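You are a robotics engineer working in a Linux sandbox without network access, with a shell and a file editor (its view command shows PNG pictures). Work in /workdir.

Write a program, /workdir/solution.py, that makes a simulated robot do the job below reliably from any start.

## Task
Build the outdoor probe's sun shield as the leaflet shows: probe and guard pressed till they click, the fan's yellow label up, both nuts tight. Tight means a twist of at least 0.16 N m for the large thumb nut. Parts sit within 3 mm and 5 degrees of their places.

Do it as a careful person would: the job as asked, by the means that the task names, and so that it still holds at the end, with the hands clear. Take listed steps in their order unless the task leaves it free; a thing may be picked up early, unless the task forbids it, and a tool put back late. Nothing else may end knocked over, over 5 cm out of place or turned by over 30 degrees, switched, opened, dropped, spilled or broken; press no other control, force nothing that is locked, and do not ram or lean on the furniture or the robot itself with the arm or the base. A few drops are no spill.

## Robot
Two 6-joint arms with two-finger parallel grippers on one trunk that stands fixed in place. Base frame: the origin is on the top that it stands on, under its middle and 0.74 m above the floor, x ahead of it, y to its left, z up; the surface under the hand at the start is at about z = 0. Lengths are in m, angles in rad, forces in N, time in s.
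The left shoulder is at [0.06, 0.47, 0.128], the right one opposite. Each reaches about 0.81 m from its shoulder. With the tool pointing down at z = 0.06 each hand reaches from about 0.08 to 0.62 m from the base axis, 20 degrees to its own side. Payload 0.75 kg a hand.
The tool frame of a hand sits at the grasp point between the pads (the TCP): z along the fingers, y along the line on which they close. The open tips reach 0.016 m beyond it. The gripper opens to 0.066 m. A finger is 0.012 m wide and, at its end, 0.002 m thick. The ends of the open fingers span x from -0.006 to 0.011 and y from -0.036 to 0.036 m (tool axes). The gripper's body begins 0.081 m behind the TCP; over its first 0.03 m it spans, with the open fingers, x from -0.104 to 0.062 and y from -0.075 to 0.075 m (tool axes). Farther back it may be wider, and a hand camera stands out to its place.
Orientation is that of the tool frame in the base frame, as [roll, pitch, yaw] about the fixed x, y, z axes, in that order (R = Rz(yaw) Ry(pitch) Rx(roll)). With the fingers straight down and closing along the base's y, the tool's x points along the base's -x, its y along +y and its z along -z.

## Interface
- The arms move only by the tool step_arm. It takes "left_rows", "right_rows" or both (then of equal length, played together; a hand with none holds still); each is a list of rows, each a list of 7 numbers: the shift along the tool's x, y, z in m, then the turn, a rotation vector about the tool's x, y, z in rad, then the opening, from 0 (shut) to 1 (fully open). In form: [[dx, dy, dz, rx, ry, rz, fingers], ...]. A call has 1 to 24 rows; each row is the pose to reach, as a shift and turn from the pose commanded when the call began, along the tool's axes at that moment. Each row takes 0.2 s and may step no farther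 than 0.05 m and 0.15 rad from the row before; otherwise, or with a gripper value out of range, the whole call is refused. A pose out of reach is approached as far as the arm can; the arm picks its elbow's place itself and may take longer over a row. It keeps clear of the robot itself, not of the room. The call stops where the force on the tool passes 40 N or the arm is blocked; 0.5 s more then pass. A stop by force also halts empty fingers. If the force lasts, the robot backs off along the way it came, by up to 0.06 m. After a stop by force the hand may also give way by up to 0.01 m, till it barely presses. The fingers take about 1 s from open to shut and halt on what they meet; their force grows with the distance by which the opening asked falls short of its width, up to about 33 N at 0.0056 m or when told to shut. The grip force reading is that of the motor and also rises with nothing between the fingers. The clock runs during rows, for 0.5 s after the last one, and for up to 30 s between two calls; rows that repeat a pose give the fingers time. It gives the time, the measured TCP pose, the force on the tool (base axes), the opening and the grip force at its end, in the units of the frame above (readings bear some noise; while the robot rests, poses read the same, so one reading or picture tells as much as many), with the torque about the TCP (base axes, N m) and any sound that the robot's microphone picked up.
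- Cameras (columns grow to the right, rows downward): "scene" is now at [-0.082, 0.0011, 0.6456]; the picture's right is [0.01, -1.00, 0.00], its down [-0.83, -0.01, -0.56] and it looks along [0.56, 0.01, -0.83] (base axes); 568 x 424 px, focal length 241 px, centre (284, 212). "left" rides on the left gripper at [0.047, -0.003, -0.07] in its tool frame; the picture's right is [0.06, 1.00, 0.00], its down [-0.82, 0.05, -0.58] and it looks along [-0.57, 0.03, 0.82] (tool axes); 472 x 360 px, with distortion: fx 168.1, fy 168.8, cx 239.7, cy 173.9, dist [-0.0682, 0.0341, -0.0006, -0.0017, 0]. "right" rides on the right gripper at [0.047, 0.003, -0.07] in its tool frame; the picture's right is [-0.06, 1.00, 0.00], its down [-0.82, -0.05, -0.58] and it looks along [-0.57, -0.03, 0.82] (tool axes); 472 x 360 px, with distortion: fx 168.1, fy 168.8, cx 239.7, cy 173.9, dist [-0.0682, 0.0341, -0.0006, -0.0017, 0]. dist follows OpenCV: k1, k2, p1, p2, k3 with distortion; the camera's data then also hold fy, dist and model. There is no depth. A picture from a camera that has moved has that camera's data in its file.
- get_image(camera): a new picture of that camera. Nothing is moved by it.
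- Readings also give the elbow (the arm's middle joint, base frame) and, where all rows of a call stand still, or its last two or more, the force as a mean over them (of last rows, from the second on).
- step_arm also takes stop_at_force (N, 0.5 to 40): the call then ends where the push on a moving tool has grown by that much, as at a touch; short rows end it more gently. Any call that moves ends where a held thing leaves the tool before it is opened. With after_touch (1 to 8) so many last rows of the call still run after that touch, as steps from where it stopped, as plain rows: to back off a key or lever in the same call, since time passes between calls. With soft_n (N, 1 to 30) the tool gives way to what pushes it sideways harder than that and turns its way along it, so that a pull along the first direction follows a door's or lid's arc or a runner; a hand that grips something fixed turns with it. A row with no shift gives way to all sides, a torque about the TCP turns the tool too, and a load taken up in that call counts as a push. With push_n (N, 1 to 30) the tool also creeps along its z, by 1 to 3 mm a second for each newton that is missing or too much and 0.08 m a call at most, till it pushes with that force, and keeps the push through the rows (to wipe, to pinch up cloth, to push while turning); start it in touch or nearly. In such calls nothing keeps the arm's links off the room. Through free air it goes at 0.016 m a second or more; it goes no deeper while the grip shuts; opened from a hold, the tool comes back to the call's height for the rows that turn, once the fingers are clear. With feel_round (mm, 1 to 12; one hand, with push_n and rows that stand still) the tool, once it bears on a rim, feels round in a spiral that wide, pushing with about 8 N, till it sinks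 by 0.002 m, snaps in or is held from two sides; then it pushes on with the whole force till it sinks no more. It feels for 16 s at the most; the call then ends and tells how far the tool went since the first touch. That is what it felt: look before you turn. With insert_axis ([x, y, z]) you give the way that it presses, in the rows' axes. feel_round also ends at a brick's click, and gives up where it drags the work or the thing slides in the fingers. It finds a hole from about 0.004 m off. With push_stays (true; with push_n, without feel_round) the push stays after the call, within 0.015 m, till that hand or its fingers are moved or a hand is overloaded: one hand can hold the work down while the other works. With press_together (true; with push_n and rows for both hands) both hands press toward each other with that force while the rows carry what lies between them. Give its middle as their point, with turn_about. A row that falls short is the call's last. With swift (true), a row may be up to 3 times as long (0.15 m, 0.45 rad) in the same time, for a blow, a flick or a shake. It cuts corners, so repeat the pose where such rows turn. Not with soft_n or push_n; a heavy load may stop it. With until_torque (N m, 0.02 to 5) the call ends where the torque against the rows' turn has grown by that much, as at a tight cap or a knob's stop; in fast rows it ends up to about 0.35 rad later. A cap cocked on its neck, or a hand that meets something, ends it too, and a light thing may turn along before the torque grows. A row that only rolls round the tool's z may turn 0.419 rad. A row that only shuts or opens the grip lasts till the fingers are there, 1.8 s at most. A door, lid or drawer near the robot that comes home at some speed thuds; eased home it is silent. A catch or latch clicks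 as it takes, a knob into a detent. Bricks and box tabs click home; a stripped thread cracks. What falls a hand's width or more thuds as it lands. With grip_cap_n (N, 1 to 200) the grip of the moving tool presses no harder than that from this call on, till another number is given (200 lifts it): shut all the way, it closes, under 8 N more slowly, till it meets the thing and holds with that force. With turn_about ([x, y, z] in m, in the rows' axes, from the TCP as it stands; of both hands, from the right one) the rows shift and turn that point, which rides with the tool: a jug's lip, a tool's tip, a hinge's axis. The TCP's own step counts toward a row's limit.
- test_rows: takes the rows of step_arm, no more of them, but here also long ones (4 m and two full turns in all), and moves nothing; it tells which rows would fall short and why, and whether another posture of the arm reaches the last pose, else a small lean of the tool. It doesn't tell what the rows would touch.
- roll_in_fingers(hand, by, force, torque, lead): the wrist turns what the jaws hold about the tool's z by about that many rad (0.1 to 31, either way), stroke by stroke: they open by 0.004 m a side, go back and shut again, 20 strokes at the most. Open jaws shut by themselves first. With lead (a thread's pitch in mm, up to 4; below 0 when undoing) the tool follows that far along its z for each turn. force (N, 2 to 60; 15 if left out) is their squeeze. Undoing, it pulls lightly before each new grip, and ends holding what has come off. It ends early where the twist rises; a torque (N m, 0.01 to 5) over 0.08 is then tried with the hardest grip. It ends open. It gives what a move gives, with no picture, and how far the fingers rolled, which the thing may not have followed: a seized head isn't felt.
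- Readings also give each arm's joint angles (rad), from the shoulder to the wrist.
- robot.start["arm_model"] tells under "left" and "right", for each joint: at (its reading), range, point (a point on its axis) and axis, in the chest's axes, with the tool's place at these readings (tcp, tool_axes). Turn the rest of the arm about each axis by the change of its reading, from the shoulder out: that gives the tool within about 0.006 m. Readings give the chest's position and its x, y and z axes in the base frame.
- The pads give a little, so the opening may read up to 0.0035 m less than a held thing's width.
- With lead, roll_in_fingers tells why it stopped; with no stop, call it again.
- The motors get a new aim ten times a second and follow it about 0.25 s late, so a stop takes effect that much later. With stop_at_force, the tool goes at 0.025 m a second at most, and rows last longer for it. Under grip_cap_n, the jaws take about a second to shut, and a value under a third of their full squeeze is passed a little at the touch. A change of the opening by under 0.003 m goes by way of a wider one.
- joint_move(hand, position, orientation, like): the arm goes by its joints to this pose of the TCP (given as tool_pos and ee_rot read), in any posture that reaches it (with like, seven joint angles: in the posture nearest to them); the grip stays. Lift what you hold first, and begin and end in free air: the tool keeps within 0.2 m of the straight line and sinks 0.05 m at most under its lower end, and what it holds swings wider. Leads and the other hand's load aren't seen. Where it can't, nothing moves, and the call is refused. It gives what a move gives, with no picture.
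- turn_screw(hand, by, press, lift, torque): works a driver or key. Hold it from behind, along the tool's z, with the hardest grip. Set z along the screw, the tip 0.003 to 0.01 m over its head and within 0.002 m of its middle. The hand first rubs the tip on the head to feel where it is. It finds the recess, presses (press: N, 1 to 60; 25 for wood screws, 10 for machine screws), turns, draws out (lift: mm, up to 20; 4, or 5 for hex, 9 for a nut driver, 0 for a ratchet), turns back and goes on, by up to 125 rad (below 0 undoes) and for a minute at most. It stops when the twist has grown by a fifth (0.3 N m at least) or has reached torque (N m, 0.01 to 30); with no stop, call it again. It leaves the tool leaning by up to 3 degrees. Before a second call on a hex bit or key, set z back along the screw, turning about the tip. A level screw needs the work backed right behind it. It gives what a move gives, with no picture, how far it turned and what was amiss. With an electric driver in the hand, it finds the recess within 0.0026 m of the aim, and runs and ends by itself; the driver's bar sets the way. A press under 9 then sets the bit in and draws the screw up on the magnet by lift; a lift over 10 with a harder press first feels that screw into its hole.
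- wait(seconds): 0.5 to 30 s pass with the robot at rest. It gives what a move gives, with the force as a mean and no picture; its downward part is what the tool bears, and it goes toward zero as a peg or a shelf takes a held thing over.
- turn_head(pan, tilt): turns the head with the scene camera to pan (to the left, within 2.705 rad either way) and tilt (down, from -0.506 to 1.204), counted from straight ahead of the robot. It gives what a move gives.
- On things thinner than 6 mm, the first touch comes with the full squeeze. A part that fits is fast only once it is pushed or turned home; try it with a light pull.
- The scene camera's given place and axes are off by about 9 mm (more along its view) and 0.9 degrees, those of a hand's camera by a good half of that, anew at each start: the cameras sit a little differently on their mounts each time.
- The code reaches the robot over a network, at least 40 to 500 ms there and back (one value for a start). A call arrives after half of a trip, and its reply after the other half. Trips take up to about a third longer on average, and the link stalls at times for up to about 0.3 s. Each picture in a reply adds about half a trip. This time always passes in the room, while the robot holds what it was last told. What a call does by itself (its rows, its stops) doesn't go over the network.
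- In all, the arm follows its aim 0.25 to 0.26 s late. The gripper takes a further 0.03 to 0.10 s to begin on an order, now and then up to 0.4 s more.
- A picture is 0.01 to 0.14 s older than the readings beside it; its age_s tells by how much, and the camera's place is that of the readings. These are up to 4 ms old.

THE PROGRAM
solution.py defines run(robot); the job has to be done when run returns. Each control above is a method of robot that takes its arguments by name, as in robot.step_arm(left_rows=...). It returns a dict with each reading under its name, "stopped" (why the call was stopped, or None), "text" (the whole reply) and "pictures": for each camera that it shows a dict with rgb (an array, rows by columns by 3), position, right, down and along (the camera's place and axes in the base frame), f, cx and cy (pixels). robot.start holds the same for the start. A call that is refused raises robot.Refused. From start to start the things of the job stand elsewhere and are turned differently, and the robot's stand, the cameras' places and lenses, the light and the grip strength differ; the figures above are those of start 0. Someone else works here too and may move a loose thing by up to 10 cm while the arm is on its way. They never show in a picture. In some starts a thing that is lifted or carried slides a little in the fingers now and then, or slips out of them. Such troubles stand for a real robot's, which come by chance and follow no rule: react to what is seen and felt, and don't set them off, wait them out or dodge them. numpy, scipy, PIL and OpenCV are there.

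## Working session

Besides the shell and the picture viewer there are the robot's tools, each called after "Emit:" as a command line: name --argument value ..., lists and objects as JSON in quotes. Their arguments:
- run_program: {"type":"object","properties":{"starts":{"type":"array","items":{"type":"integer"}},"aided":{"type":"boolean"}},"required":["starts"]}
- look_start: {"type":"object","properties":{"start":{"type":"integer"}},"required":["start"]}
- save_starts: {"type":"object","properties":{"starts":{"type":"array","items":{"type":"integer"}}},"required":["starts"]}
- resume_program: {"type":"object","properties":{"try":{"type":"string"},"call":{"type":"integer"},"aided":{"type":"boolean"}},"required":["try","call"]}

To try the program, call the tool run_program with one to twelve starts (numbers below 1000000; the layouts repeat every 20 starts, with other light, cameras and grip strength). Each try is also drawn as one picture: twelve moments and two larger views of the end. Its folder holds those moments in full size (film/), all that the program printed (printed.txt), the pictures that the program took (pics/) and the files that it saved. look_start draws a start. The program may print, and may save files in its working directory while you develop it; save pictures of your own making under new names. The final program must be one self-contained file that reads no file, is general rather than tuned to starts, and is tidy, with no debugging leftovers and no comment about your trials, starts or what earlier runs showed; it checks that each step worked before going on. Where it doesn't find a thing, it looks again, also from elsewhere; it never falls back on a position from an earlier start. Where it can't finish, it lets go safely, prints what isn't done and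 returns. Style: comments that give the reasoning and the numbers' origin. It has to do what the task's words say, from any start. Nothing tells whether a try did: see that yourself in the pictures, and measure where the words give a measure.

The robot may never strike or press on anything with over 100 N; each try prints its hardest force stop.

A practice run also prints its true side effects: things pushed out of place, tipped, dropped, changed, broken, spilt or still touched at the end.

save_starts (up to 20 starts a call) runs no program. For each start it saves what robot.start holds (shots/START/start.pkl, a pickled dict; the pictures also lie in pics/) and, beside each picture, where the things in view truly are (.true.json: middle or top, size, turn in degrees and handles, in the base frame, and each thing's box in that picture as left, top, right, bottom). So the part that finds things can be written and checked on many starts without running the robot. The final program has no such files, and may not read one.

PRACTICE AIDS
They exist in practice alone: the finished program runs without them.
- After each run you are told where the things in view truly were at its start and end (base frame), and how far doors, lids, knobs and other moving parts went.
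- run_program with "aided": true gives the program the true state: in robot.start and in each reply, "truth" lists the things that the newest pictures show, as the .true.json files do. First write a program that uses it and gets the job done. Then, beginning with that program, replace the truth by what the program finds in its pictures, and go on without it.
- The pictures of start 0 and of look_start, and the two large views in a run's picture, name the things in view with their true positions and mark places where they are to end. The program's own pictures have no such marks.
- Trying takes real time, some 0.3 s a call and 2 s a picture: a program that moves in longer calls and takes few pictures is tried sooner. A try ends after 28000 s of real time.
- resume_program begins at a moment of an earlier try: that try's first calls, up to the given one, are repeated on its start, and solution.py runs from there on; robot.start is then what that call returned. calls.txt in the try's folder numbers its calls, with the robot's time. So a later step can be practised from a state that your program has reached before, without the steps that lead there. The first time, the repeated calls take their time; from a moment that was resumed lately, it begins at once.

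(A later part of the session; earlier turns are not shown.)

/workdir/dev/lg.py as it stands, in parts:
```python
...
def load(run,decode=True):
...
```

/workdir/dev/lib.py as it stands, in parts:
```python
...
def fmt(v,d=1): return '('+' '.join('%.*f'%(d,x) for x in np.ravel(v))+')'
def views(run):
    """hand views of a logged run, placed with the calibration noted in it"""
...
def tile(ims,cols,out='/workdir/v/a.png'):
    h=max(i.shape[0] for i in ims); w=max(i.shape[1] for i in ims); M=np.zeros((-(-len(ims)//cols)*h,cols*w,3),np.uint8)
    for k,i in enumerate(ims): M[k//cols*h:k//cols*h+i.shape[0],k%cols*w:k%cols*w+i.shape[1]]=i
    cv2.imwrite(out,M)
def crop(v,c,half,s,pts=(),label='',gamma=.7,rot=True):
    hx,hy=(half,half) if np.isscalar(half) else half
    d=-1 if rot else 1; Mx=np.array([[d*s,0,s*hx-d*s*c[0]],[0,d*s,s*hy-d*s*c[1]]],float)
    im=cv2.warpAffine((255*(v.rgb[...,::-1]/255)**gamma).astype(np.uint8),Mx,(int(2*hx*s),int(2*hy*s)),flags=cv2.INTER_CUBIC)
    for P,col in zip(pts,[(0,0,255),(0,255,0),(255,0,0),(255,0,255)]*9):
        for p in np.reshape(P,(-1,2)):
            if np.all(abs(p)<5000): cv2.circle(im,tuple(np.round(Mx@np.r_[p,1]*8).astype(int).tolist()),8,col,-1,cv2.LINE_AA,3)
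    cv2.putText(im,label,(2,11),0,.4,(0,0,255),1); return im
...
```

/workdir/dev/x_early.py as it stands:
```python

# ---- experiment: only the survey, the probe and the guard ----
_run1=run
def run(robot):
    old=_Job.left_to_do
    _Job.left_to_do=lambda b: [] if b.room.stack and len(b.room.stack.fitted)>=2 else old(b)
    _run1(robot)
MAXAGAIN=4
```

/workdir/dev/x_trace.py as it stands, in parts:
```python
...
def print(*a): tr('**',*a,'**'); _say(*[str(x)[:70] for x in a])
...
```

```bash
cd /workdir; cp dev/solution_038.py solution.py; cut -c1-900 runs/039_start205/trace.txt; ls runs/039_start205; for s in 228 208 248 268 288 217 237 200 206; do echo; echo == $s; cut -c1-700 runs/039_start$s/trace.txt; done
```

```text
0 probe #0 anc0 anc0 SURVEY#52 18/18
0 probe #53 stk85 [L30#56 loc91 v EXAM#66 SEEK probe 0.90 (504 69 19)t1 true(-4.3 3.1 3.3)T0 ** Setback: the fingers do not get hold of the probe **
0 probe #73 [L30#73 loc83 v o10.5] hold78(-1 1 -2) stk65(-5 -0 0) v v(2.5 1.0 1.9) v(2.1 1.0 -0.6) p6 <#92 heard: snap> p9 p0 |#95 stk85(5 1 0) ok TRUE(0.0 0.0 0.0)T1
1 probe gua #98 [L36#98 loc81 v EXAM#107 SEEK probe 0.98 (243 -185 17)t0 truenone ** Setback: the fingers do not get hold of the probe guard **
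1 probe gua #114 [L42#114 loc100 v EXAM#124 SEEK probe 0.96 (243 -185 17)t0 truenone ** Setback: the fingers do not get hold of the probe guard **
1 probe gua #132 [L42#132 loc97 v EXAM#142 SEEK probe 0.97 (244 -186 17)t0 truenone ** Setback: the fingers do not get hold of the probe guard **
1 probe gua #149 [L36#149 loc92 v EXAM#160 ** Setback: the fingers do not get hold of the probe guard **
1 probe gua #167 AGAIN#167 stk93 stk82 stk90 SEEK probe 1.16 (248 -202 12)t90 truenone [R30#219 loc97t90 v o11.8] down hold100 v @(180 29 7)t90 [L50#234 loc83(6 -0 -1)t90 v(-1.2 0.3 -1.1) EXAM#246 SEEK probe 0.66 (179 31 6)t90 truenone ** Setback: the fingers do not get hold of the probe guard **
1 probe gua #253 [L50#253 loc88(5 0 -1)t90 v EXAM#263 SEEK probe 0.67 (179 31 6)t90 truenone ** Setback: the fingers do not get hold of the probe guard **
1 probe gua #270 [L50#270 loc88(5 -0 -1)t90 v EXAM#280 SEEK probe 0.66 (179 30 6)t90 truenone ** Setback: the fingers do not get hold of the probe guard **
1 probe gua #287 [L-30#287 loc37t90 v EXAM#296 ** Setback: the fingers do not get hold of the probe guard **
1 probe gua #304 AGAIN#304 stk93 stk83 stk88 SEEK probe 0.90 (181 30 7)t90 truenone [L50#356 loc82(2 -0 -0)t90 v EXAM#366 SEEK probe 0.83 (173 30 13)t0 truenone ** Setback: the fingers do not get hold of the probe guard **
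1 probe gua #373 [L30#373 loc27 EXAM#375 SEEK probe 0.84 (174 31 13)t0 truenone ** Setback: the probe guard is not as it was **
1 probe gua #382 [L30#382 loc19 EXAM#384 ** Setback: the probe guard is not as it was **
1 probe gua #391 AGAIN#391 stk90 stk82 stk87 SEEK probe 0.67 (181 30 7)t90 truenone [L50#443 loc86(3 0 -0)t90 v EXAM#453 SEEK probe 0.59 (186 32 14)t19 truenone ** Setback: the fingers do not get hold of the probe guard **
1 probe gua #460 [L30#460 loc26t19 EXAM#462 SEEK probe 0.58 (174 30 13)t0 truenone ** Setback: the probe guard is not as it was **
1 probe gua #469 [L30#469 loc32 v EXAM#478 ** Setback: the fingers do not get hold of the probe guard ** ** Not done: the probe guard is not on, the louvre ring is not on, the short spacer is not on, the short spacer is not on, the louvre ring is not on, the short spacer is not on, the short spacer is not on, the louvre ring is not on, the short spacer is not on, the short spacer is not on, the fan deck is not on, the fan is not on, the long spacer is not on, the long spacer is not on, the roof is not on, the thumb nut is not on, the thumb nut is not on, the nuts are not both tight ** ** sim 1191 s, 486 calls ** ** real 1849 s cpu 255 s **
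calls.txt
ck_1128.8_0.1874_460_1.pkl
ck_1155.1_0.1832_469_1.pkl
ck_124.6_0.2199_53_0.pkl
ck_169.8_0.4949_73_0.pkl
ck_213.7_0.3606_98_1.pkl
ck_247.0_0.2256_114_1.pkl
ck_280.7_0.2217_132_1.pkl
ck_314.5_0.2274_149_1.pkl
ck_346.8_0.2250_167_1.pkl
ck_578.0_0.1888_253_1.pkl
ck_627.4_0.1881_270_1.pkl
ck_682.9_0.1892_287_1.pkl
ck_732.0_0.1841_304_1.pkl
ck_909.4_0.1894_373_1.pkl
ck_932.5_0.1697_382_1.pkl
ck_952.2_0.1717_391_1.pkl
film
film.png
log.pkl
pics
printed.txt
solution.py
trace.txt

== 228

0 probe #0 anc0 anc0 SURVEY#52 18/18
0 probe #53 stk80 [L30#56 loc77 v(-1.0 -0.5 -4.5) o10.5] hold83 stk63 v BLOCK F8(0.9 0.4 2.1) v p6 p9 p12 p16 p20 p25 p0 ** Setback: the probe does not go home ** down hold81t5 v(1.3 -0.6 0.4) @(160 -41 22)
0 probe #93 stk78 [L30#95 loc76 v o10.6] hold81 stk59 v BLOCK F10(0.9 0.3 2.2) v p6 <#113 heard: snap> p9 p0 |#116 stk84 ok TRUE(-1.0 0.0 -0.0)T3
1 probe gua #119 [R30#119 loc64(0 2 -0) v o11.9] down hold100 BLOCK F8(1.7 0.4 1.2) @(160 -38 12) [L30#137 loc100 v o12.0] hold100 stk86 tip64t4 v v v <#158 heard: snap> p6 p0 |#161 stk82 ok TRUE(-1.0 1.0 0.5)T3 ** The sun shield is built. ** ** sim 332 s, 164 calls ** ** real 563 s cpu 36 s **

== 208

0 probe #0 anc0 anc0 SURVEY#52 18/18
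0 probe #53 stk85 [L30#56 loc87 v o10.5] hold80 stk66 v BLOCK F8(0.8 0.2 2.5) v p6 <#74 heard: snap> p9 p0 |#77 stk89 ok TRUE(-1.0 0.0 0.0)T1
1 probe gua #80 [R30#80 loc58 v(-1.2 -0.8 -1.2) o11.1] down hold100(2 -0 -0)t5 v @(160 -40 12) [L30#96 loc97 v o11.9] hold100 stk89 tip69t6 v(0.9 -1.3 0.7) BLOCK F9(2.3 -0.8 4.2) hold100 stk83 tip75 v v v <#126 heard: snap> p6 p0 |#129 stk87 ok TRUE(-1.0 0.0 0.5)T2 ** The sun shield is built. ** ** sim 291 s, 132 calls ** ** real 481 s cpu 33 s **

== 248

0 probe #0 anc0 anc0 SURVEY#52 18/18
0 probe #53 stk81 [L30#56 loc83 v(-1.4 0.8 -1.8) o10.6] hold78(0 0 -2)t3 stk65 v v v <#73 heard: snap> p6 p0 |#76 stk86 ok TRUE(-2.0 0.0 1.0)T3
1 probe gua #79 [R30#79 loc67 v o11.9] down hold100t4 BLOCK F7(1.4 0.5 0.7) @(160 -38 12) [L30#98 loc95 v o12.1] hold100 stk88 tip50 v(0.3 1.5 -0.4) BLOCK F6(2.4 -0.7 6.0) hold100 stk85 tip44 v BLOCK F6(1.9 0.6 5.6) hold100 stk86 tip39t2 v BLOCK F8(2.8 1.7 4.7) hold100 stk90 tip31 v BLOCK F8(2.5 0.6 4.7) hold100 stk89 tip72t2 v v v(-0.5 -1.3 -0.2) <#149 heard: snap> p6 p0 |#152 stk86 ok TRUE(-1.0 0.0 0.5)T1 ** The sun shield is built. ** ** sim 297 s, 155 calls ** ** real 514 s cpu 35 s **

== 268

0 probe #0 anc0 anc1 SURVEY#52 18/18
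0 probe #53 stk83 [L30#56 loc79 v o10.4] hold81(0 -0 -2) stk63 v BLOCK F8(0.4 -0.2 3.5) v p6 <#74 heard: snap> p9 p0 |#77 stk89 ok TRUE(-1.0 0.0 -0.0)T3
1 probe gua #80 [R30#80 loc53 v o11.5] down hold83/100(3 0 -2)t7 v @(161 -40 12) [L30#96 loc95 v o11.8] hold100 stk69 tip58 v v v <#117 heard: snap> p6 p0 |#120 stk90 ok TRUE(-2.0 0.0 0.5)T2 ** The sun shield is built. ** ** sim 262 s, 123 calls ** ** real 440 s cpu 33 s **

== 288

0 probe #0 anc0 anc1 SURVEY#52 18/18
0 probe #53 stk83 [L30#56 loc77 v o10.3] hold84 stk74 v BLOCK F10(0.6 0.5 2.5) v p6 <#73 heard: snap> p9 p0 |#76 stk83 ok TRUE(-1.0 0.0 1.0)T3
1 probe gua #79 [R30#79 loc61 v o11.7] down hold100t3 BLOCK F7(1.0 0.4 0.4) @(160 -39 12) [L30#100 loc95 v o12.0] hold100 stk68 tip50t5 v v v <#121 heard: snap> p6 p0 |#124 stk84 ok TRUE(-2.0 0.0 1.5)T3 ** The sun shield is built. ** ** sim 277 s, 127 calls ** ** real 439 s cpu 31 s **

== 217

0 probe #0 anc0 anc0 SURVEY#52 18/18
0 probe #53 stk76 [L30#55 loc82 v o10.6] hold89 stk70 v BLOCK F9(0.4 -0.1 2.7) v p6 <#73 heard: snap> p9 p0 |#76 stk77 ok TRUE(0.0 1.0 -0.0)T4
1 probe gua #79 [L30#79 loc100 v o11.9] hold100 stk82 tip75t3 v v v <#97 heard: snap> p6 p0 |#100 stk75 ok TRUE(-0.0 1.0 0.5)T2 ** The sun shield is built. ** ** sim 205 s, 103 calls ** ** real 362 s cpu 30 s **

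== 237

0 probe #0 anc0 anc0 SURVEY#52 18/18
0 probe #53 stk73 [L30#55 loc80 v o10.5] hold87 stk65 v BLOCK F9(0.6 -0.3 2.2) v <#72 heard: snap> p6 p0 |#75 stk73 ok TRUE(0.0 0.0 -0.0)T1
1 probe gua #78 [L30#78 loc100 v o11.9] hold100 stk70 tip81 v v v <#96 heard: snap> p6 p0 |#99 stk76 ok TRUE(0.0 -0.0 0.5)T1 ** The sun shield is built. ** ** sim 207 s, 102 calls ** ** real 368 s cpu 29 s **

== 200

0 probe #0 anc0 anc0 SURVEY#52 18/18
0 probe #53 stk86 [L42#56 loc82 v o10.4] hold87(-0 0 -2) stk52 v BLOCK F8(0.8 0.5 2.9) v p6 <#74 heard: snap> p9 p0 |#77 stk93 ok TRUE(-1.0 0.0 0.0)T4
1 probe gua #80 [L30#80 loc92 v(0.8 1.1 -0.9) o11.9] hold87 stk74 tip61t7 v BLOCK F12(4.2 1.1 4.3) hold91 stk82 tip78 v v v <#108 heard: snap> p6 p0 |#111 stk89 ok TRUE(-0.0 1.0 0.5)T1 ** The sun shield is built. ** ** sim 242 s, 114 calls ** ** real 399 s cpu 30 s **

== 206

0 probe #0 anc0 anc0 SURVEY#52 18/18
0 probe #53 stk75 [L30#55 loc70 v o10.4] hold83(-1 0 -2) stk67 v v(1.3 -0.4 1.9) v p6 p9 <#74 heard: snap> p12 p0 |#77 stk77 ok TRUE(0.0 -0.0 -0.0)T2
1 probe gua #80 [L30#80 loc95 v o11.9] hold100 stk80 tip83t2 v v v <#97 heard: snap> p6 p0 |#100 stk82 ok ** The sun shield is built. ** ** sim 222 s, 103 calls ** ** real 387 s cpu 29 s **
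```

View /workdir/runs/039_start205/film.png

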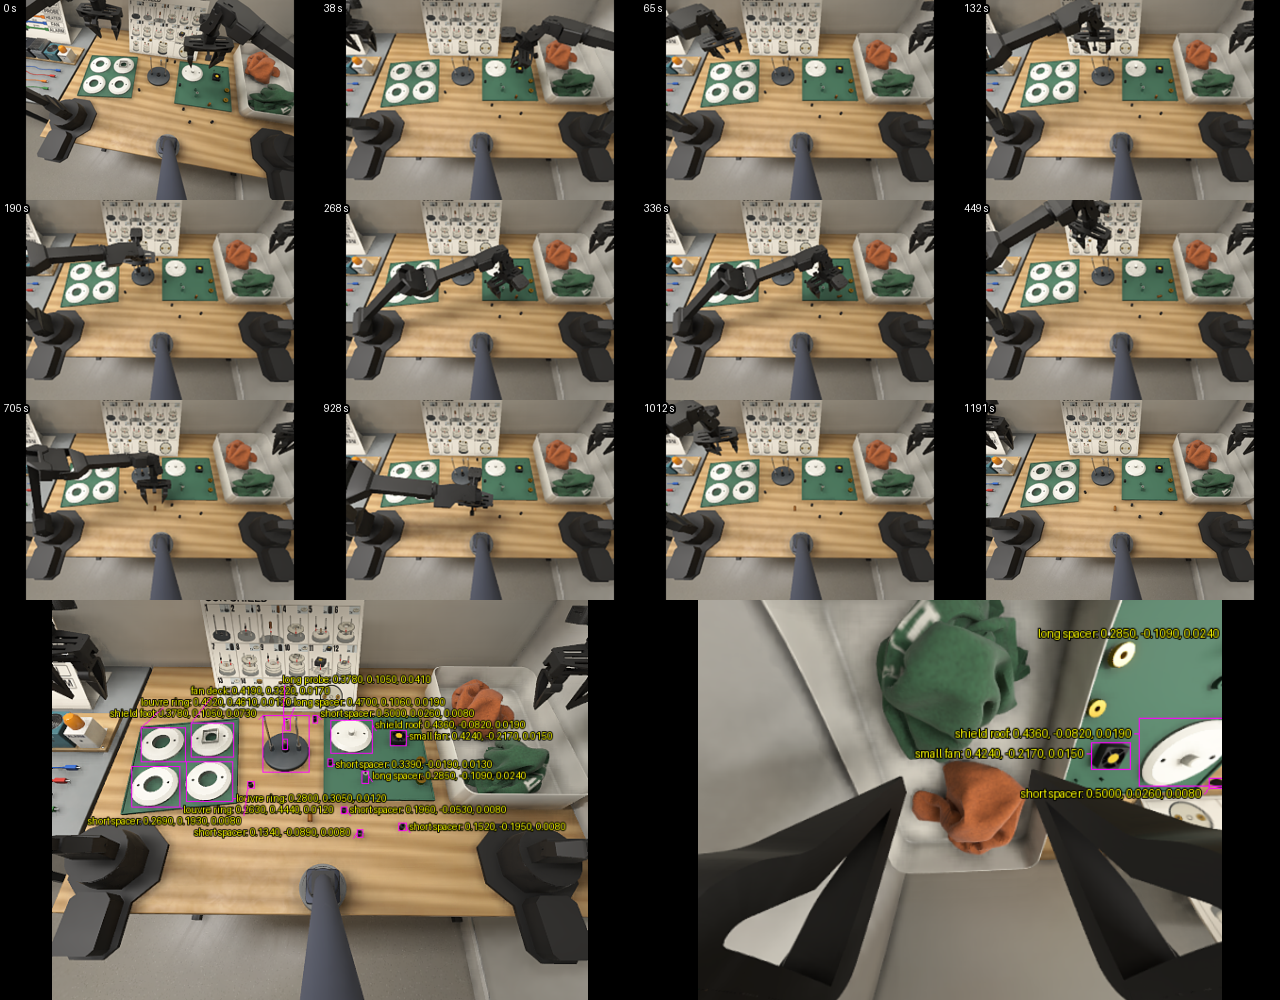

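```bash
cd /workdir; cat dev/lib.py; cat dev/lg.py; cat dev/rec.py | head -60; sed -n 95,114p runs/039_start205/calls.txt | cut -c1-200
```

```text
import sys,pickle,glob,os,time; sys.path.insert(0,'/workdir/dev'); import lg
for f in sorted(glob.glob('/workdir/src/*.py')): exec(compile(open(f).read(),f,'exec'))
np.set_printoptions(precision=1,suppress=True,linewidth=220,formatter={'float':lambda x:'%5.1f'%x})
def fmt(v,d=1): return '('+' '.join('%.*f'%(d,x) for x in np.ravel(v))+')'
def views(run):
    """hand views of a logged run, placed with the calibration noted in it"""
    L=lg.load(run)
    class R: start=L[0][2]
    A={s:Arm(R,s) for s in MOUNT}; V=[]; note={}; n=0
    for name,kw,o in L[1:]:
        if name=='note':
            if kw['tag']=='cal': A[kw['side']].errors.value=kw['errors'].copy(); A[kw['side']].mount.change.value=kw['mount'].copy()
            else: note=kw
            continue
        n+=1
        if 'left_tool_pos' in o:
            for a in A.values(): a.note(o)
        if name=='get_image' and kw['camera'] in A:
            a=A[kw['camera']]; v=a.view_of(o['pictures'][a.side]); v.arm=a; v.note=note; v.tag=note.get('tag'); v.truth=o.get('truth'); v.n=n; v.run=run; v.tool=a.pose; V.append(v); note={}
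    return V
def tile(ims,cols,out='/workdir/v/a.png'):
    h=max(i.shape[0] for i in ims); w=max(i.shape[1] for i in ims); M=np.zeros((-(-len(ims)//cols)*h,cols*w,3),np.uint8)
    for k,i in enumerate(ims): M[k//cols*h:k//cols*h+i.shape[0],k%cols*w:k%cols*w+i.shape[1]]=i
    cv2.imwrite(out,M)
def crop(v,c,half,s,pts=(),label='',gamma=.7,rot=True):
    hx,hy=(half,half) if np.isscalar(half) else half
    d=-1 if rot else 1; Mx=np.array([[d*s,0,s*hx-d*s*c[0]],[0,d*s,s*hy-d*s*c[1]]],float)
    im=cv2.warpAffine((255*(v.rgb[...,::-1]/255)**gamma).astype(np.uint8),Mx,(int(2*hx*s),int(2*hy*s)),flags=cv2.INTER_CUBIC)
    for P,col in zip(pts,[(0,0,255),(0,255,0),(255,0,0),(255,0,255)]*9):
        for p in np.reshape(P,(-1,2)):
            if np.all(abs(p)<5000): cv2.circle(im,tuple(np.round(Mx@np.r_[p,1]*8).astype(int).tolist()),8,col,-1,cv2.LINE_AA,3)
    cv2.putText(im,label,(2,11),0,.4,(0,0,255),1); return im
exec(open('/workdir/dev/x_util.py').read())
def load_ck(pat):
    class U(pickle.Unpickler):
        def persistent_load(s,p): return None if p in 'RV' else KIND[p[1:]] if p[0]=='K' else globals()[p[1:]]
    b=U(open(sorted(glob.glob('/workdir/runs/'+pat))[-1],'rb')).load()[0]
    for a in b.arms: a.__dict__.setdefault('barred',[])
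    return b
import pickle,cv2,glob
def load(run,decode=True):
    if not run.startswith(('/','.')): run=glob.glob('/workdir/runs/'+run)[0]
    f=open(run+'/log.pkl','rb'); out=[]
    while True:
        try: n,kw,o=pickle.load(f)
        except Exception: break
        if decode:
            for p in o.get('pictures',{}).values(): p['rgb']=cv2.imdecode(p['rgb'],1)
        out.append((n,kw,o))
    return out


# ---- development recorder ----
import pickle as _pk, time as _tm, traceback as _tb
np.set_printoptions(precision=4, suppress=True, linewidth=200)
class _Rec:
    def __init__(s, robot):
        s._r = robot; s.start = robot.start; s.Refused = robot.Refused; s.n = 0; s.truth = robot.start.get('truth')
        s._f = open('log.pkl', 'wb'); s._put('start', {}, robot.start)
    def _put(s, name, kw, o):
        o = dict(o); o['pictures'] = {k: {**v, 'rgb': cv2.imencode('.png', v['rgb'])[1]} for k, v in o.get('pictures', {}).items()}
        _pk.dump((name, kw, o), s._f); s._f.flush()
    def note(s, tag, **kw): _pk.dump(('note', dict(kw, tag=tag), {}), s._f); s._f.flush()
    def __getattr__(s, name):
        f = getattr(s._r, name)
        def call(**kw):
            o = f(**kw); s.n += 1; s._put(name, kw, o); s.truth = o.get('truth', s.truth); return o
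        return call
_run = run
def run(robot):
    global REC
    REC = _Rec(robot); t = _tm.time()
    try: _run(REC)
    except Exception as e: print('CRASH', repr(e), [(f.name, f.lineno) for f in _tb.extract_tb(e.__traceback__)[1:]])
    finally: print('real %.0f s cpu %.0f s' % (_tm.time() - t, _tm.process_time()))
95 208.9 s step_arm
96 211.9 s step_arm
97 212.1 s get_image
98 213.7 s wait
99 218.9 s step_arm
100 219.2 s get_image
101 220.8 s step_arm
102 222.2 s step_arm
103 223.8 s step_arm
104 225.1 s step_arm
105 226.2 s step_arm
106 228.1 s step_arm
107 230.0 s step_arm
108 234.8 s step_arm
109 235.0 s get_image
110 239.2 s step_arm
111 239.4 s get_image
112 243.7 s step_arm
113 243.8 s get_image
114 247.0 s wait
```

```bash
cd /workdir; cat src/40_arm.py
```

```text
# ----------------------------------------------------------------------------
# An arm: its errors, its moves and its camera
# ----------------------------------------------------------------------------

MOUNT = {"left": twist((0.0473, -0.0028, -0.0700, -0.4898, -0.4617, 1.4594)),
         "right": twist((0.0472, 0.0028, -0.0699, -0.4691, -0.4980, 1.5745))}
WIDEST = 66 * MM
STIFFNESS = np.array([150, 265, 200, 80, 90, 10])  # N m per rad, from the joints' lag under load
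# Stepping single joints to and fro shows where they rest: so far past their aim by the arm's
# weight, and so far short of it by friction (rad).
SAG, SLACK = np.array([0, 0.016, 0.008, 0, 0, 0]), np.array([0.0015, 0.0095, 0.0035, 0, 0, 0])
ROW_SHIFT, ROW_TURN, CALL_ROWS = 0.04, 0.14, 24  # just inside what step_arm accepts
PINCH = np.array([3.8, 0.0, 14.0]) * MM  # in the tool's axes, between the very tips: they touch first


def between(a, b, share):
    """The pose that lies this share of the way from a to b."""
    turn = rot_exp(share * rot_log(b[:3, :3] @ a[:3, :3].T))
    return pose(a[:3, 3] + share * (b[:3, 3] - a[:3, 3]), turn @ a[:3, :3])


def apart(a, b):
    """The distance and the angle between two poses."""
    return length(a[:3, 3] - b[:3, 3]), length(rot_log(a[:3, :3].T @ b[:3, :3]))


def pinching(point, heading, lean, pinch=PINCH):
    """The tool's pose that has the fingertips round this point."""
    turn = hand_rotation(heading, lean)
    return pose(point - turn @ pinch, turn)


def finger_boxes(opening):
    """The fingers as boxes (low and high corner, tool axes); they thicken from the tips up."""
    boxes, half, levels = [], opening / 2 / MM, (16, 12, 8, 2, -5, -13, -22, -34, -81)
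    for high, low in zip(levels, levels[1:]):
        back, front, thick = (np.interp(low, (-50, -18, 16), size)
                              for size in ((-27, -13.5, -1.3), (27, 15.5, 8.7), (25, 16.7, 2)))
        inner = half + 0.1 * (16 - high)
        boxes += [((back, inner, low), (front, half + thick, high)),
                  ((back, -half - thick, low), (front, -inner, high))]
    return np.array(boxes) * MM


# The rest of the hand: wrist, rail, camera, and the bracket opposite the camera.
BODY_BOXES = np.array([((-31, -40, -200), (31, 40, -81)), ((-18, -75, -108), (18, 75, -81)),
                       ((25, -10, -97), (62, 10, -76)), ((-60, -13, -140), (-30, 13, -90)),
                       ((-108, -22, -145), (-60, 22, -100))]) * MM


class Arm:
    """Takes and gives true poses of the tool; what the motors read and are told stays inside."""

    def __init__(self, robot, side):
        self.robot, self.side = robot, side
        # The joints' zeros (the wrist's by some degrees) and the shoulder's pose are not known.
        self.errors = Unknown([0.015, 0.01, 0.012, 0.05, 0.035, 0.06] + [6 * MM] * 3 + [0.006] * 3)
        self.mount = Body(MOUNT[side], [6 * MM] * 3 + [0.01] * 3)
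        self.of_fingers = []  # the sightings that the mount is measured by
        self.fingers = WIDEST
        self.load = None  # the part in the hand
        self.width = self.hold = None  # its width there, and its pose in the tool's axes
        self.barred = []  # goals that it has not got to, since the room last changed
        self.clicks = 0  # how many catches it has heard take ("snap") and not let go again ("pop")
        self.note(robot.start)
        self.aim_at_reading()

    def note(self, reply):
        self.reply = reply
        turn = Rotation.from_euler("xyz", reply[self.side + "_ee_rot"]).as_matrix()
        self.joints = backward(pose(reply[self.side + "_tool_pos"] - SHOULDER[self.side], turn))
        self.opening = reply[self.side + "_opening"]
        self.force = np.array(reply.get(self.side + "_mean force", reply[self.side + "_ft_force"]))
        heard = reply.get("heard") or ""
        self.clicks += heard.count("snap") - heard.count("pop")

    def aim_at_reading(self):
        """At the start and after a stop the robot aims at about where it is."""
        self.told, self.wanted, self.drive = self.joints, self.joints, np.zeros(6)
        self.goal, self.trim = self.pose, np.zeros(3)
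        self.adrift = True

    def anchor(self):
        """Rows count from the robot's last aim; where that is not known, give it one outright."""
        self.aim_at_reading()
        aim = forward(self.told - SAG)
        try:
            self.note(self.robot.joint_move(hand=self.side, position=(aim[:3, 3] + SHOULDER[self.side]).tolist(),
                                            orientation=Rotation.from_matrix(aim[:3, :3]).as_euler("xyz").tolist(),
                                            like=list(self.reply[self.side + "_joint angles"])))
        except self.robot.Refused:
            return
        self.told, self.adrift = self.told - SAG, False

    @property
    def base(self):
        return shifted(twist(self.errors.value[6:]), SHOULDER[self.side])

    def pose_at(self, joints):
        return self.base @ forward(joints + self.errors.value[:6])

    @property
    def pose(self):
        return self.pose_at(self.joints)

    def joints_for(self, T):
        return backward(inverse(self.base) @ T) - self.errors.value[:6]

    def bearing(self, point):
        """The direction in which a point lies from the shoulder."""
        return np.arctan2(*(point[:2] - SHOULDER[self.side][:2])[::-1])

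    def spare_reach(self, T):
        return FULL_STRETCH - length(wrist_of(inverse(self.base) @ T))

    def forearm(self, T):
        """Points along the forearm's middle when the tool has this pose."""
        waist, shoulder = self.joints_for(T)[:2]
        return np.linspace(wrist_of(T), apply(self.base, rot_z(waist) @ rot_y(shoulder) @ UPPER_ARM), 12)

    def reaches(self, T, spare):
        joints = self.joints_for(T)
        return self.spare_reach(T) > spare and np.all((joints > JOINT_MIN) & (joints < JOINT_MAX))

    def raised(self, T, height=0.0):
        """This pose with the fingertips at least so high, drawn in, out or round as far as the arm needs."""
        outward = rot_z(self.bearing(wrist_of(T))) @ (3 * MM, 0, 0)
        for _ in range(150):
            joints, missing = self.joints_for(T), height - apply(T, PINCH)[2]
            if self.spare_reach(T) <= 6 * MM or joints[1] <= JOINT_MIN[1]:
                T = shifted(T, outward if joints[1] <= JOINT_MIN[1] else -outward)
            elif not self.reaches(T, 6 * MM):
                T = self.pose_at(np.clip(joints, JOINT_MIN + 0.01, JOINT_MAX - 0.01))
            elif missing > 0.1 * MM:
                T = shifted(T, UP * min(missing, 0.03))
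            else:
                break
        return T

    def line(self, start, goal, step):
        """Poses along a straight line, at most `step` apart."""
        far, turn = apart(start, goal)
        count = int(np.ceil(max(far / step, turn / ROW_TURN) - 1e-3))
        return [between(start, goal, (k + 1) / count) for k in range(count)]

    def sweep(self, start, goal):
        """Poses that take each joint evenly to the goal, so that none meets its limit."""
        start, end = self.joints_for(start), self.joints_for(goal)
        poses = [forward(q) for q in np.linspace(start, end, 9)]
        rows = 8 * max(np.max(np.divide(apart(a, b), (ROW_SHIFT, ROW_TURN))) for a, b in zip(poses, poses[1:]))
        shares = np.cumsum([0.3, 0.7] + [1.0] * int(rows - 0.6) + [0.6, 0.25])  # eased at both ends
        return [self.pose_at(start + (end - start) * share) for share in shares / shares[-1]]

    def send(self, aims, rest=1, **options):
        """Give the motors these aims, then rest for some rows. Gives whether nothing stopped the arm."""
        aims = [forward(q) for q in [self.told] + aims]
        aims = [T for a, b in zip(aims, aims[1:]) for T in self.line(a, b, 1.2 * ROW_SHIFT) or [b]] + aims[-1:] * rest
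        for first in range(0, len(aims), CALL_ROWS):
            steps = [inverse(forward(self.told)) @ T for T in aims[first:first + CALL_ROWS]]
            rows = [np.r_[T[:3, 3], rot_log(T[:3, :3]), self.fingers / WIDEST].tolist() for T in steps]
            self.note(self.robot.step_arm(**{self.side + "_rows": rows}, **options))
            if self.reply["stopped"] or "out of reach" in self.reply["text"]:
                self.aim_at_reading()
                return False
            self.told = backward(aims[first + len(steps) - 1])
        return True

    def play(self, poses, **options):
        """Go through these poses; each joint's aim leads by its slack, the way that it is going."""
        aims = []
        for self.goal in poses:
            wanted = self.joints_for(shifted(self.goal, self.trim))
            self.drive = np.clip(self.drive + (wanted - self.wanted) / 0.001, -1, 1)
            self.wanted = wanted
            aims.append(wanted - SAG + SLACK * self.drive)
        return self.send(aims, **options)

    def slide(self, goal, step=0.02, **options):
        return self.play(self.line(self.goal, goal, step) or [goal], **options)

    def rise(self, by, step=0.01):
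        return self.slide(shifted(self.goal, UP * by), step)

    def grip(self, opening, **options):
        self.fingers = min(opening, WIDEST)
        self.send([], **options)

    def shut(self):
        """Grip as hard as can be; the second call allows for fingers that are late to start."""
        self.grip(0)
        self.grip(0, rest=2)

    def roll(self, angle, step=0.4, **options):
        """Roll the wrist alone to this reading; such rows may be three times as long as others."""
        turns = np.linspace(0, angle - self.told[5], 1 + int(np.ceil(abs(angle - self.told[5]) / step)))[1:]
        rows = [[0, 0, 0, 0, 0, float(turn), self.fingers / WIDEST] for turn in turns]
        self.note(self.robot.step_arm(**{self.side + "_rows": rows}, **options))
        if self.reply["stopped"]:
            self.aim_at_reading()
            return False
        self.told, self.wanted = np.r_[self.told[:5], angle], np.r_[self.wanted[:5], angle]
        self.goal = self.goal @ upright(0, 0, 0, turns[-1])
        return True

    def miss(self, goal, point=PINCH):
        """By how much a point that rides with the tool is off from where `goal` would have it."""
        return apply(self.pose, point) - apply(goal, point)

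    def sink_to(self, goal, point=PINCH, within=0.8 * MM, steer=0.7):
        """Come straight down on the goal. Gives whether the hand got there.

        Friction leaves the tool off its aim by an amount that stays much the same while it sinks,
        so ever shorter steps, each making up for the last one's error, end within half a millimetre.
        """
        stalled = 0.0
        for _ in range(9):
            height = self.miss(goal, point)[2]
            if height < within:
                return True
            # Sinking freely the force reads 1 to 4 N, and friction alone may stall the arm for some millimetres.
            if self.force[2] > 7 or stalled > (4 if self.force[2] > 4.5 else 8) * MM:
                break
            short = 0.35 * height if height > 5 * MM else 0.0
            if not self.slide(shifted(goal, UP * short), max(height / 4, 1.5 * MM)):
                break
            gained = height - self.miss(goal, point)[2]
            stalled = stalled + height - short if gained < 0.25 * (height - short) else 0.0
            self.trim -= self.miss(self.goal, point) * ((0, 0, 1) if stalled else (steer, steer, 1))
        return False

    def press(self, newtons, point=PINCH):
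        """Bear straight down from where the hand is; with 0 newtons, just let the joints go slack.

        An aim straight below would push as hard outward as down, so each joint is wound up by
        its own share of the force.
        """
        levers = np.array([-self.miss(self.pose_at(self.joints + 1e-5 * axis), point)[2] / 1e-5 for axis in np.eye(6)])
        self.send(list(np.linspace(self.told, self.joints - SAG - newtons * levers / STIFFNESS
                                   - SLACK * np.sign(newtons * levers.round(2)), 4)[1:]))
        self.wanted, self.goal, self.trim = self.joints, self.pose, np.zeros(3)

    def wiggle(self, point, relief=0):
        """Bear down lightly and stir, so that a caught part finds its way.

        Waist and wrist have the least friction. They draw a star 2 mm round the point, whose strokes
        all pass near its middle, while the hand rolls by 2 degrees either way. Friction in the
        joints keeps some of an earlier push; pulling up first by `relief` newtons undoes that.
        """
        if relief:
            self.press(-relief, point)
        self.press(3, point)
        self.send([self.told + (0.0055 * np.sin(angle), 0, 0, 0, -0.01 * np.cos(angle), 0.045 * np.sin(angle / 2))
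                   for angle in np.repeat(np.arange(11) * 150 * DEG, 2)] + [self.told])
        self.wanted, self.goal = self.joints, self.pose

    def look(self):
        """A picture from the hand's camera, placed by the present reading."""
        return self.view_of(self.robot.get_image(camera=self.side)["pictures"][self.side])

    def view_of(self, picture):
        joints, rounding = self.joints, Unknown([0.15 * MM] * 3 + [0.001] * 3)
        view = View(picture, lambda: self.pose_at(joints) @ twist(rounding.value) @ self.mount.pose,
                    [self.errors, self.mount.change, rounding])
        view.opening = self.opening
        self.hide_fingers(view)
        return view

    def hide_fingers(self, view):
        view.hidden[:] = False
        for box in finger_boxes(view.opening):
            view.hide(apply(inverse(self.mount.pose), grid(*np.linspace(*box, 4).T)))

    def measure_mount(self, views):
        """The fingers, seen at two openings, show how the camera sits on the hand."""
        self.of_fingers = [Sighting(view, lambda eye, view=view: fingers_shape(view.opening),
                                    lambda: inverse(self.mount.pose), [self.mount.change], masked=False)
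                           for view in views]
        fit(self.of_fingers, [self.mount.change], (16, 12, 8, 5, 3, 2, 1.5))
```

```bash
cd /workdir; cat > /tmp/a.py <<'EOF'
exec(open('dev/lib.py').read())
for r in sorted(glob.glob('runs/039_*')):
    L=lg.load('./'+r,False)
    for n,kw,o in L:
        if n=='note' and kw['tag']=='cal' and kw['side']=='left': print(r[-3:],fmt(kw['errors']*1e3,0),fmt(kw['mount']*1e3,1))
L=[x for x in lg.load('039_start205',False) if x[0]!='note']
for i in list(range(60,67))+list(range(103,108))+list(range(120,125))+list(range(241,247)):
    n,kw,o=L[i]
    if 'left_opening' in o: print(i,n,o['left_opening'],o['left_grip_force'],o['left_ft_force'],o['left_tool_pos'])
V=views('039_start205')
ims=[]
for v in V:
    if v.tag=='take' and v.n<300:
        ims.append(crop(v,(236,215),(70,70),2,label=str(v.n)))
tile(ims,4)
EOF
OMP_NUM_THREADS=1 python /tmp/a.py
```

```text
200 (4 -7 1 -16 36 56 4 0 -0 -2 7 1) (2.9 -3.6 0.6 7.5 -0.9 -3.2)
205 (-2 -11 6 2 -14 7 2 -3 -14 5 6 -0) (3.1 7.0 -2.7 4.0 2.3 17.6)
206 (5 -7 6 -23 40 81 5 1 -0 -4 4 1) (-8.3 -7.3 4.2 -11.3 -5.8 -8.1)
208 (-12 1 7 30 4 -82 -1 -1 1 3 -4 -2) (-3.1 5.2 4.7 1.9 3.1 0.3)
217 (-27 -6 3 123 -1 20 -0 -3 1 8 6 -4) (5.7 -3.5 -3.7 4.2 5.1 -4.4)
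228 (-14 1 5 31 6 -81 -1 -1 0 0 -4 -2) (2.0 4.5 0.4 -2.8 1.4 -1.3)
237 (-22 -3 5 122 -3 21 -4 -1 2 5 3 -4) (3.6 2.9 -1.1 5.4 -3.8 -3.9)
248 (-10 3 9 30 3 -81 -2 -2 1 -0 -6 -2) (-5.0 -4.2 6.9 1.6 2.7 -6.4)
268 (-12 1 6 31 5 -83 -2 -2 0 2 -4 -2) (-5.1 -3.2 7.6 -4.3 -1.7 -4.9)
288 (-13 1 10 31 2 -82 -3 -1 1 2 -4 -2) (-1.3 -2.3 -2.8 -5.0 -3.8 1.9)
60 step_arm 0.0227 0.1 [1.4, -0.9, 1.5] [0.4942, 0.0774, 0.0483]
61 step_arm 0.0227 0.0 [-0.4, -0.9, 1.1] [0.495, 0.0777, 0.0434]
62 step_arm 0.0227 0.0 [-0.6, -0.6, 1.3] [0.4955, 0.0777, 0.0429]
63 step_arm 0.0046 20.1 [-0.6, 0.7, 2.5] [0.4947, 0.0775, 0.0412]
64 step_arm 0.0046 19.9 [-0.9, 0.5, 1.9] [0.4947, 0.0775, 0.0411]
65 step_arm 0.0225 0.1 [-0.2, 0.9, 0.5] [0.4947, 0.0776, 0.0409]
66 step_arm 0.0225 0.0 [-0.3, 0.1, -4.7] [0.4928, 0.08, 0.088]
103 step_arm 0.0245 0.0 [-0.2, -2.0, 1.3] [0.239, -0.1685, 0.0434]
104 step_arm 0.0 15.9 [-2.0, 3.4, 3.4] [0.2395, -0.1694, 0.0441]
105 step_arm 0.0 16.2 [-1.1, 1.9, 3.4] [0.2396, -0.1694, 0.0441]
106 step_arm 0.0239 0.0 [-0.5, 2.3, -0.9] [0.2397, -0.1694, 0.0442]
107 step_arm 0.0239 0.0 [0.7, 0.1, -3.4] [0.239, -0.1672, 0.0684]
120 step_arm 0.0244 0.1 [-0.3, -2.3, 2.0] [0.233, -0.169, 0.0438]
121 step_arm 0.0 15.2 [-0.3, 2.5, 3.0] [0.2314, -0.1693, 0.0433]
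122 step_arm 0.0 14.2 [0.2, 2.3, 2.4] [0.2314, -0.1693, 0.0432]
123 step_arm 0.0239 0.1 [0.0, -1.2, 1.7] [0.2311, -0.1693, 0.0428]
124 step_arm 0.0239 0.1 [0.0, -0.5, -3.0] [0.231, -0.1682, 0.0658]
241 step_arm 0.0238 0.0 [-0.3, -0.5, 1.6] [0.1986, 0.0355, 0.0358]
242 step_arm 0.0238 0.0 [-1.4, 2.9, 2.0] [0.1984, 0.0355, 0.0313]
243 step_arm 0.0 15.5 [-2.1, 3.1, 0.9] [0.1984, 0.0354, 0.0305]
244 step_arm 0.0 15.7 [-1.9, 2.9, 1.7] [0.1984, 0.0353, 0.0304]
245 step_arm 0.0239 0.0 [-0.6, 0.7, 2.2] [0.1985, 0.0351, 0.0302]
246 step_arm 0.0239 0.0 [-0.6, -0.5, -3.2] [0.1981, 0.0348, 0.061]
```

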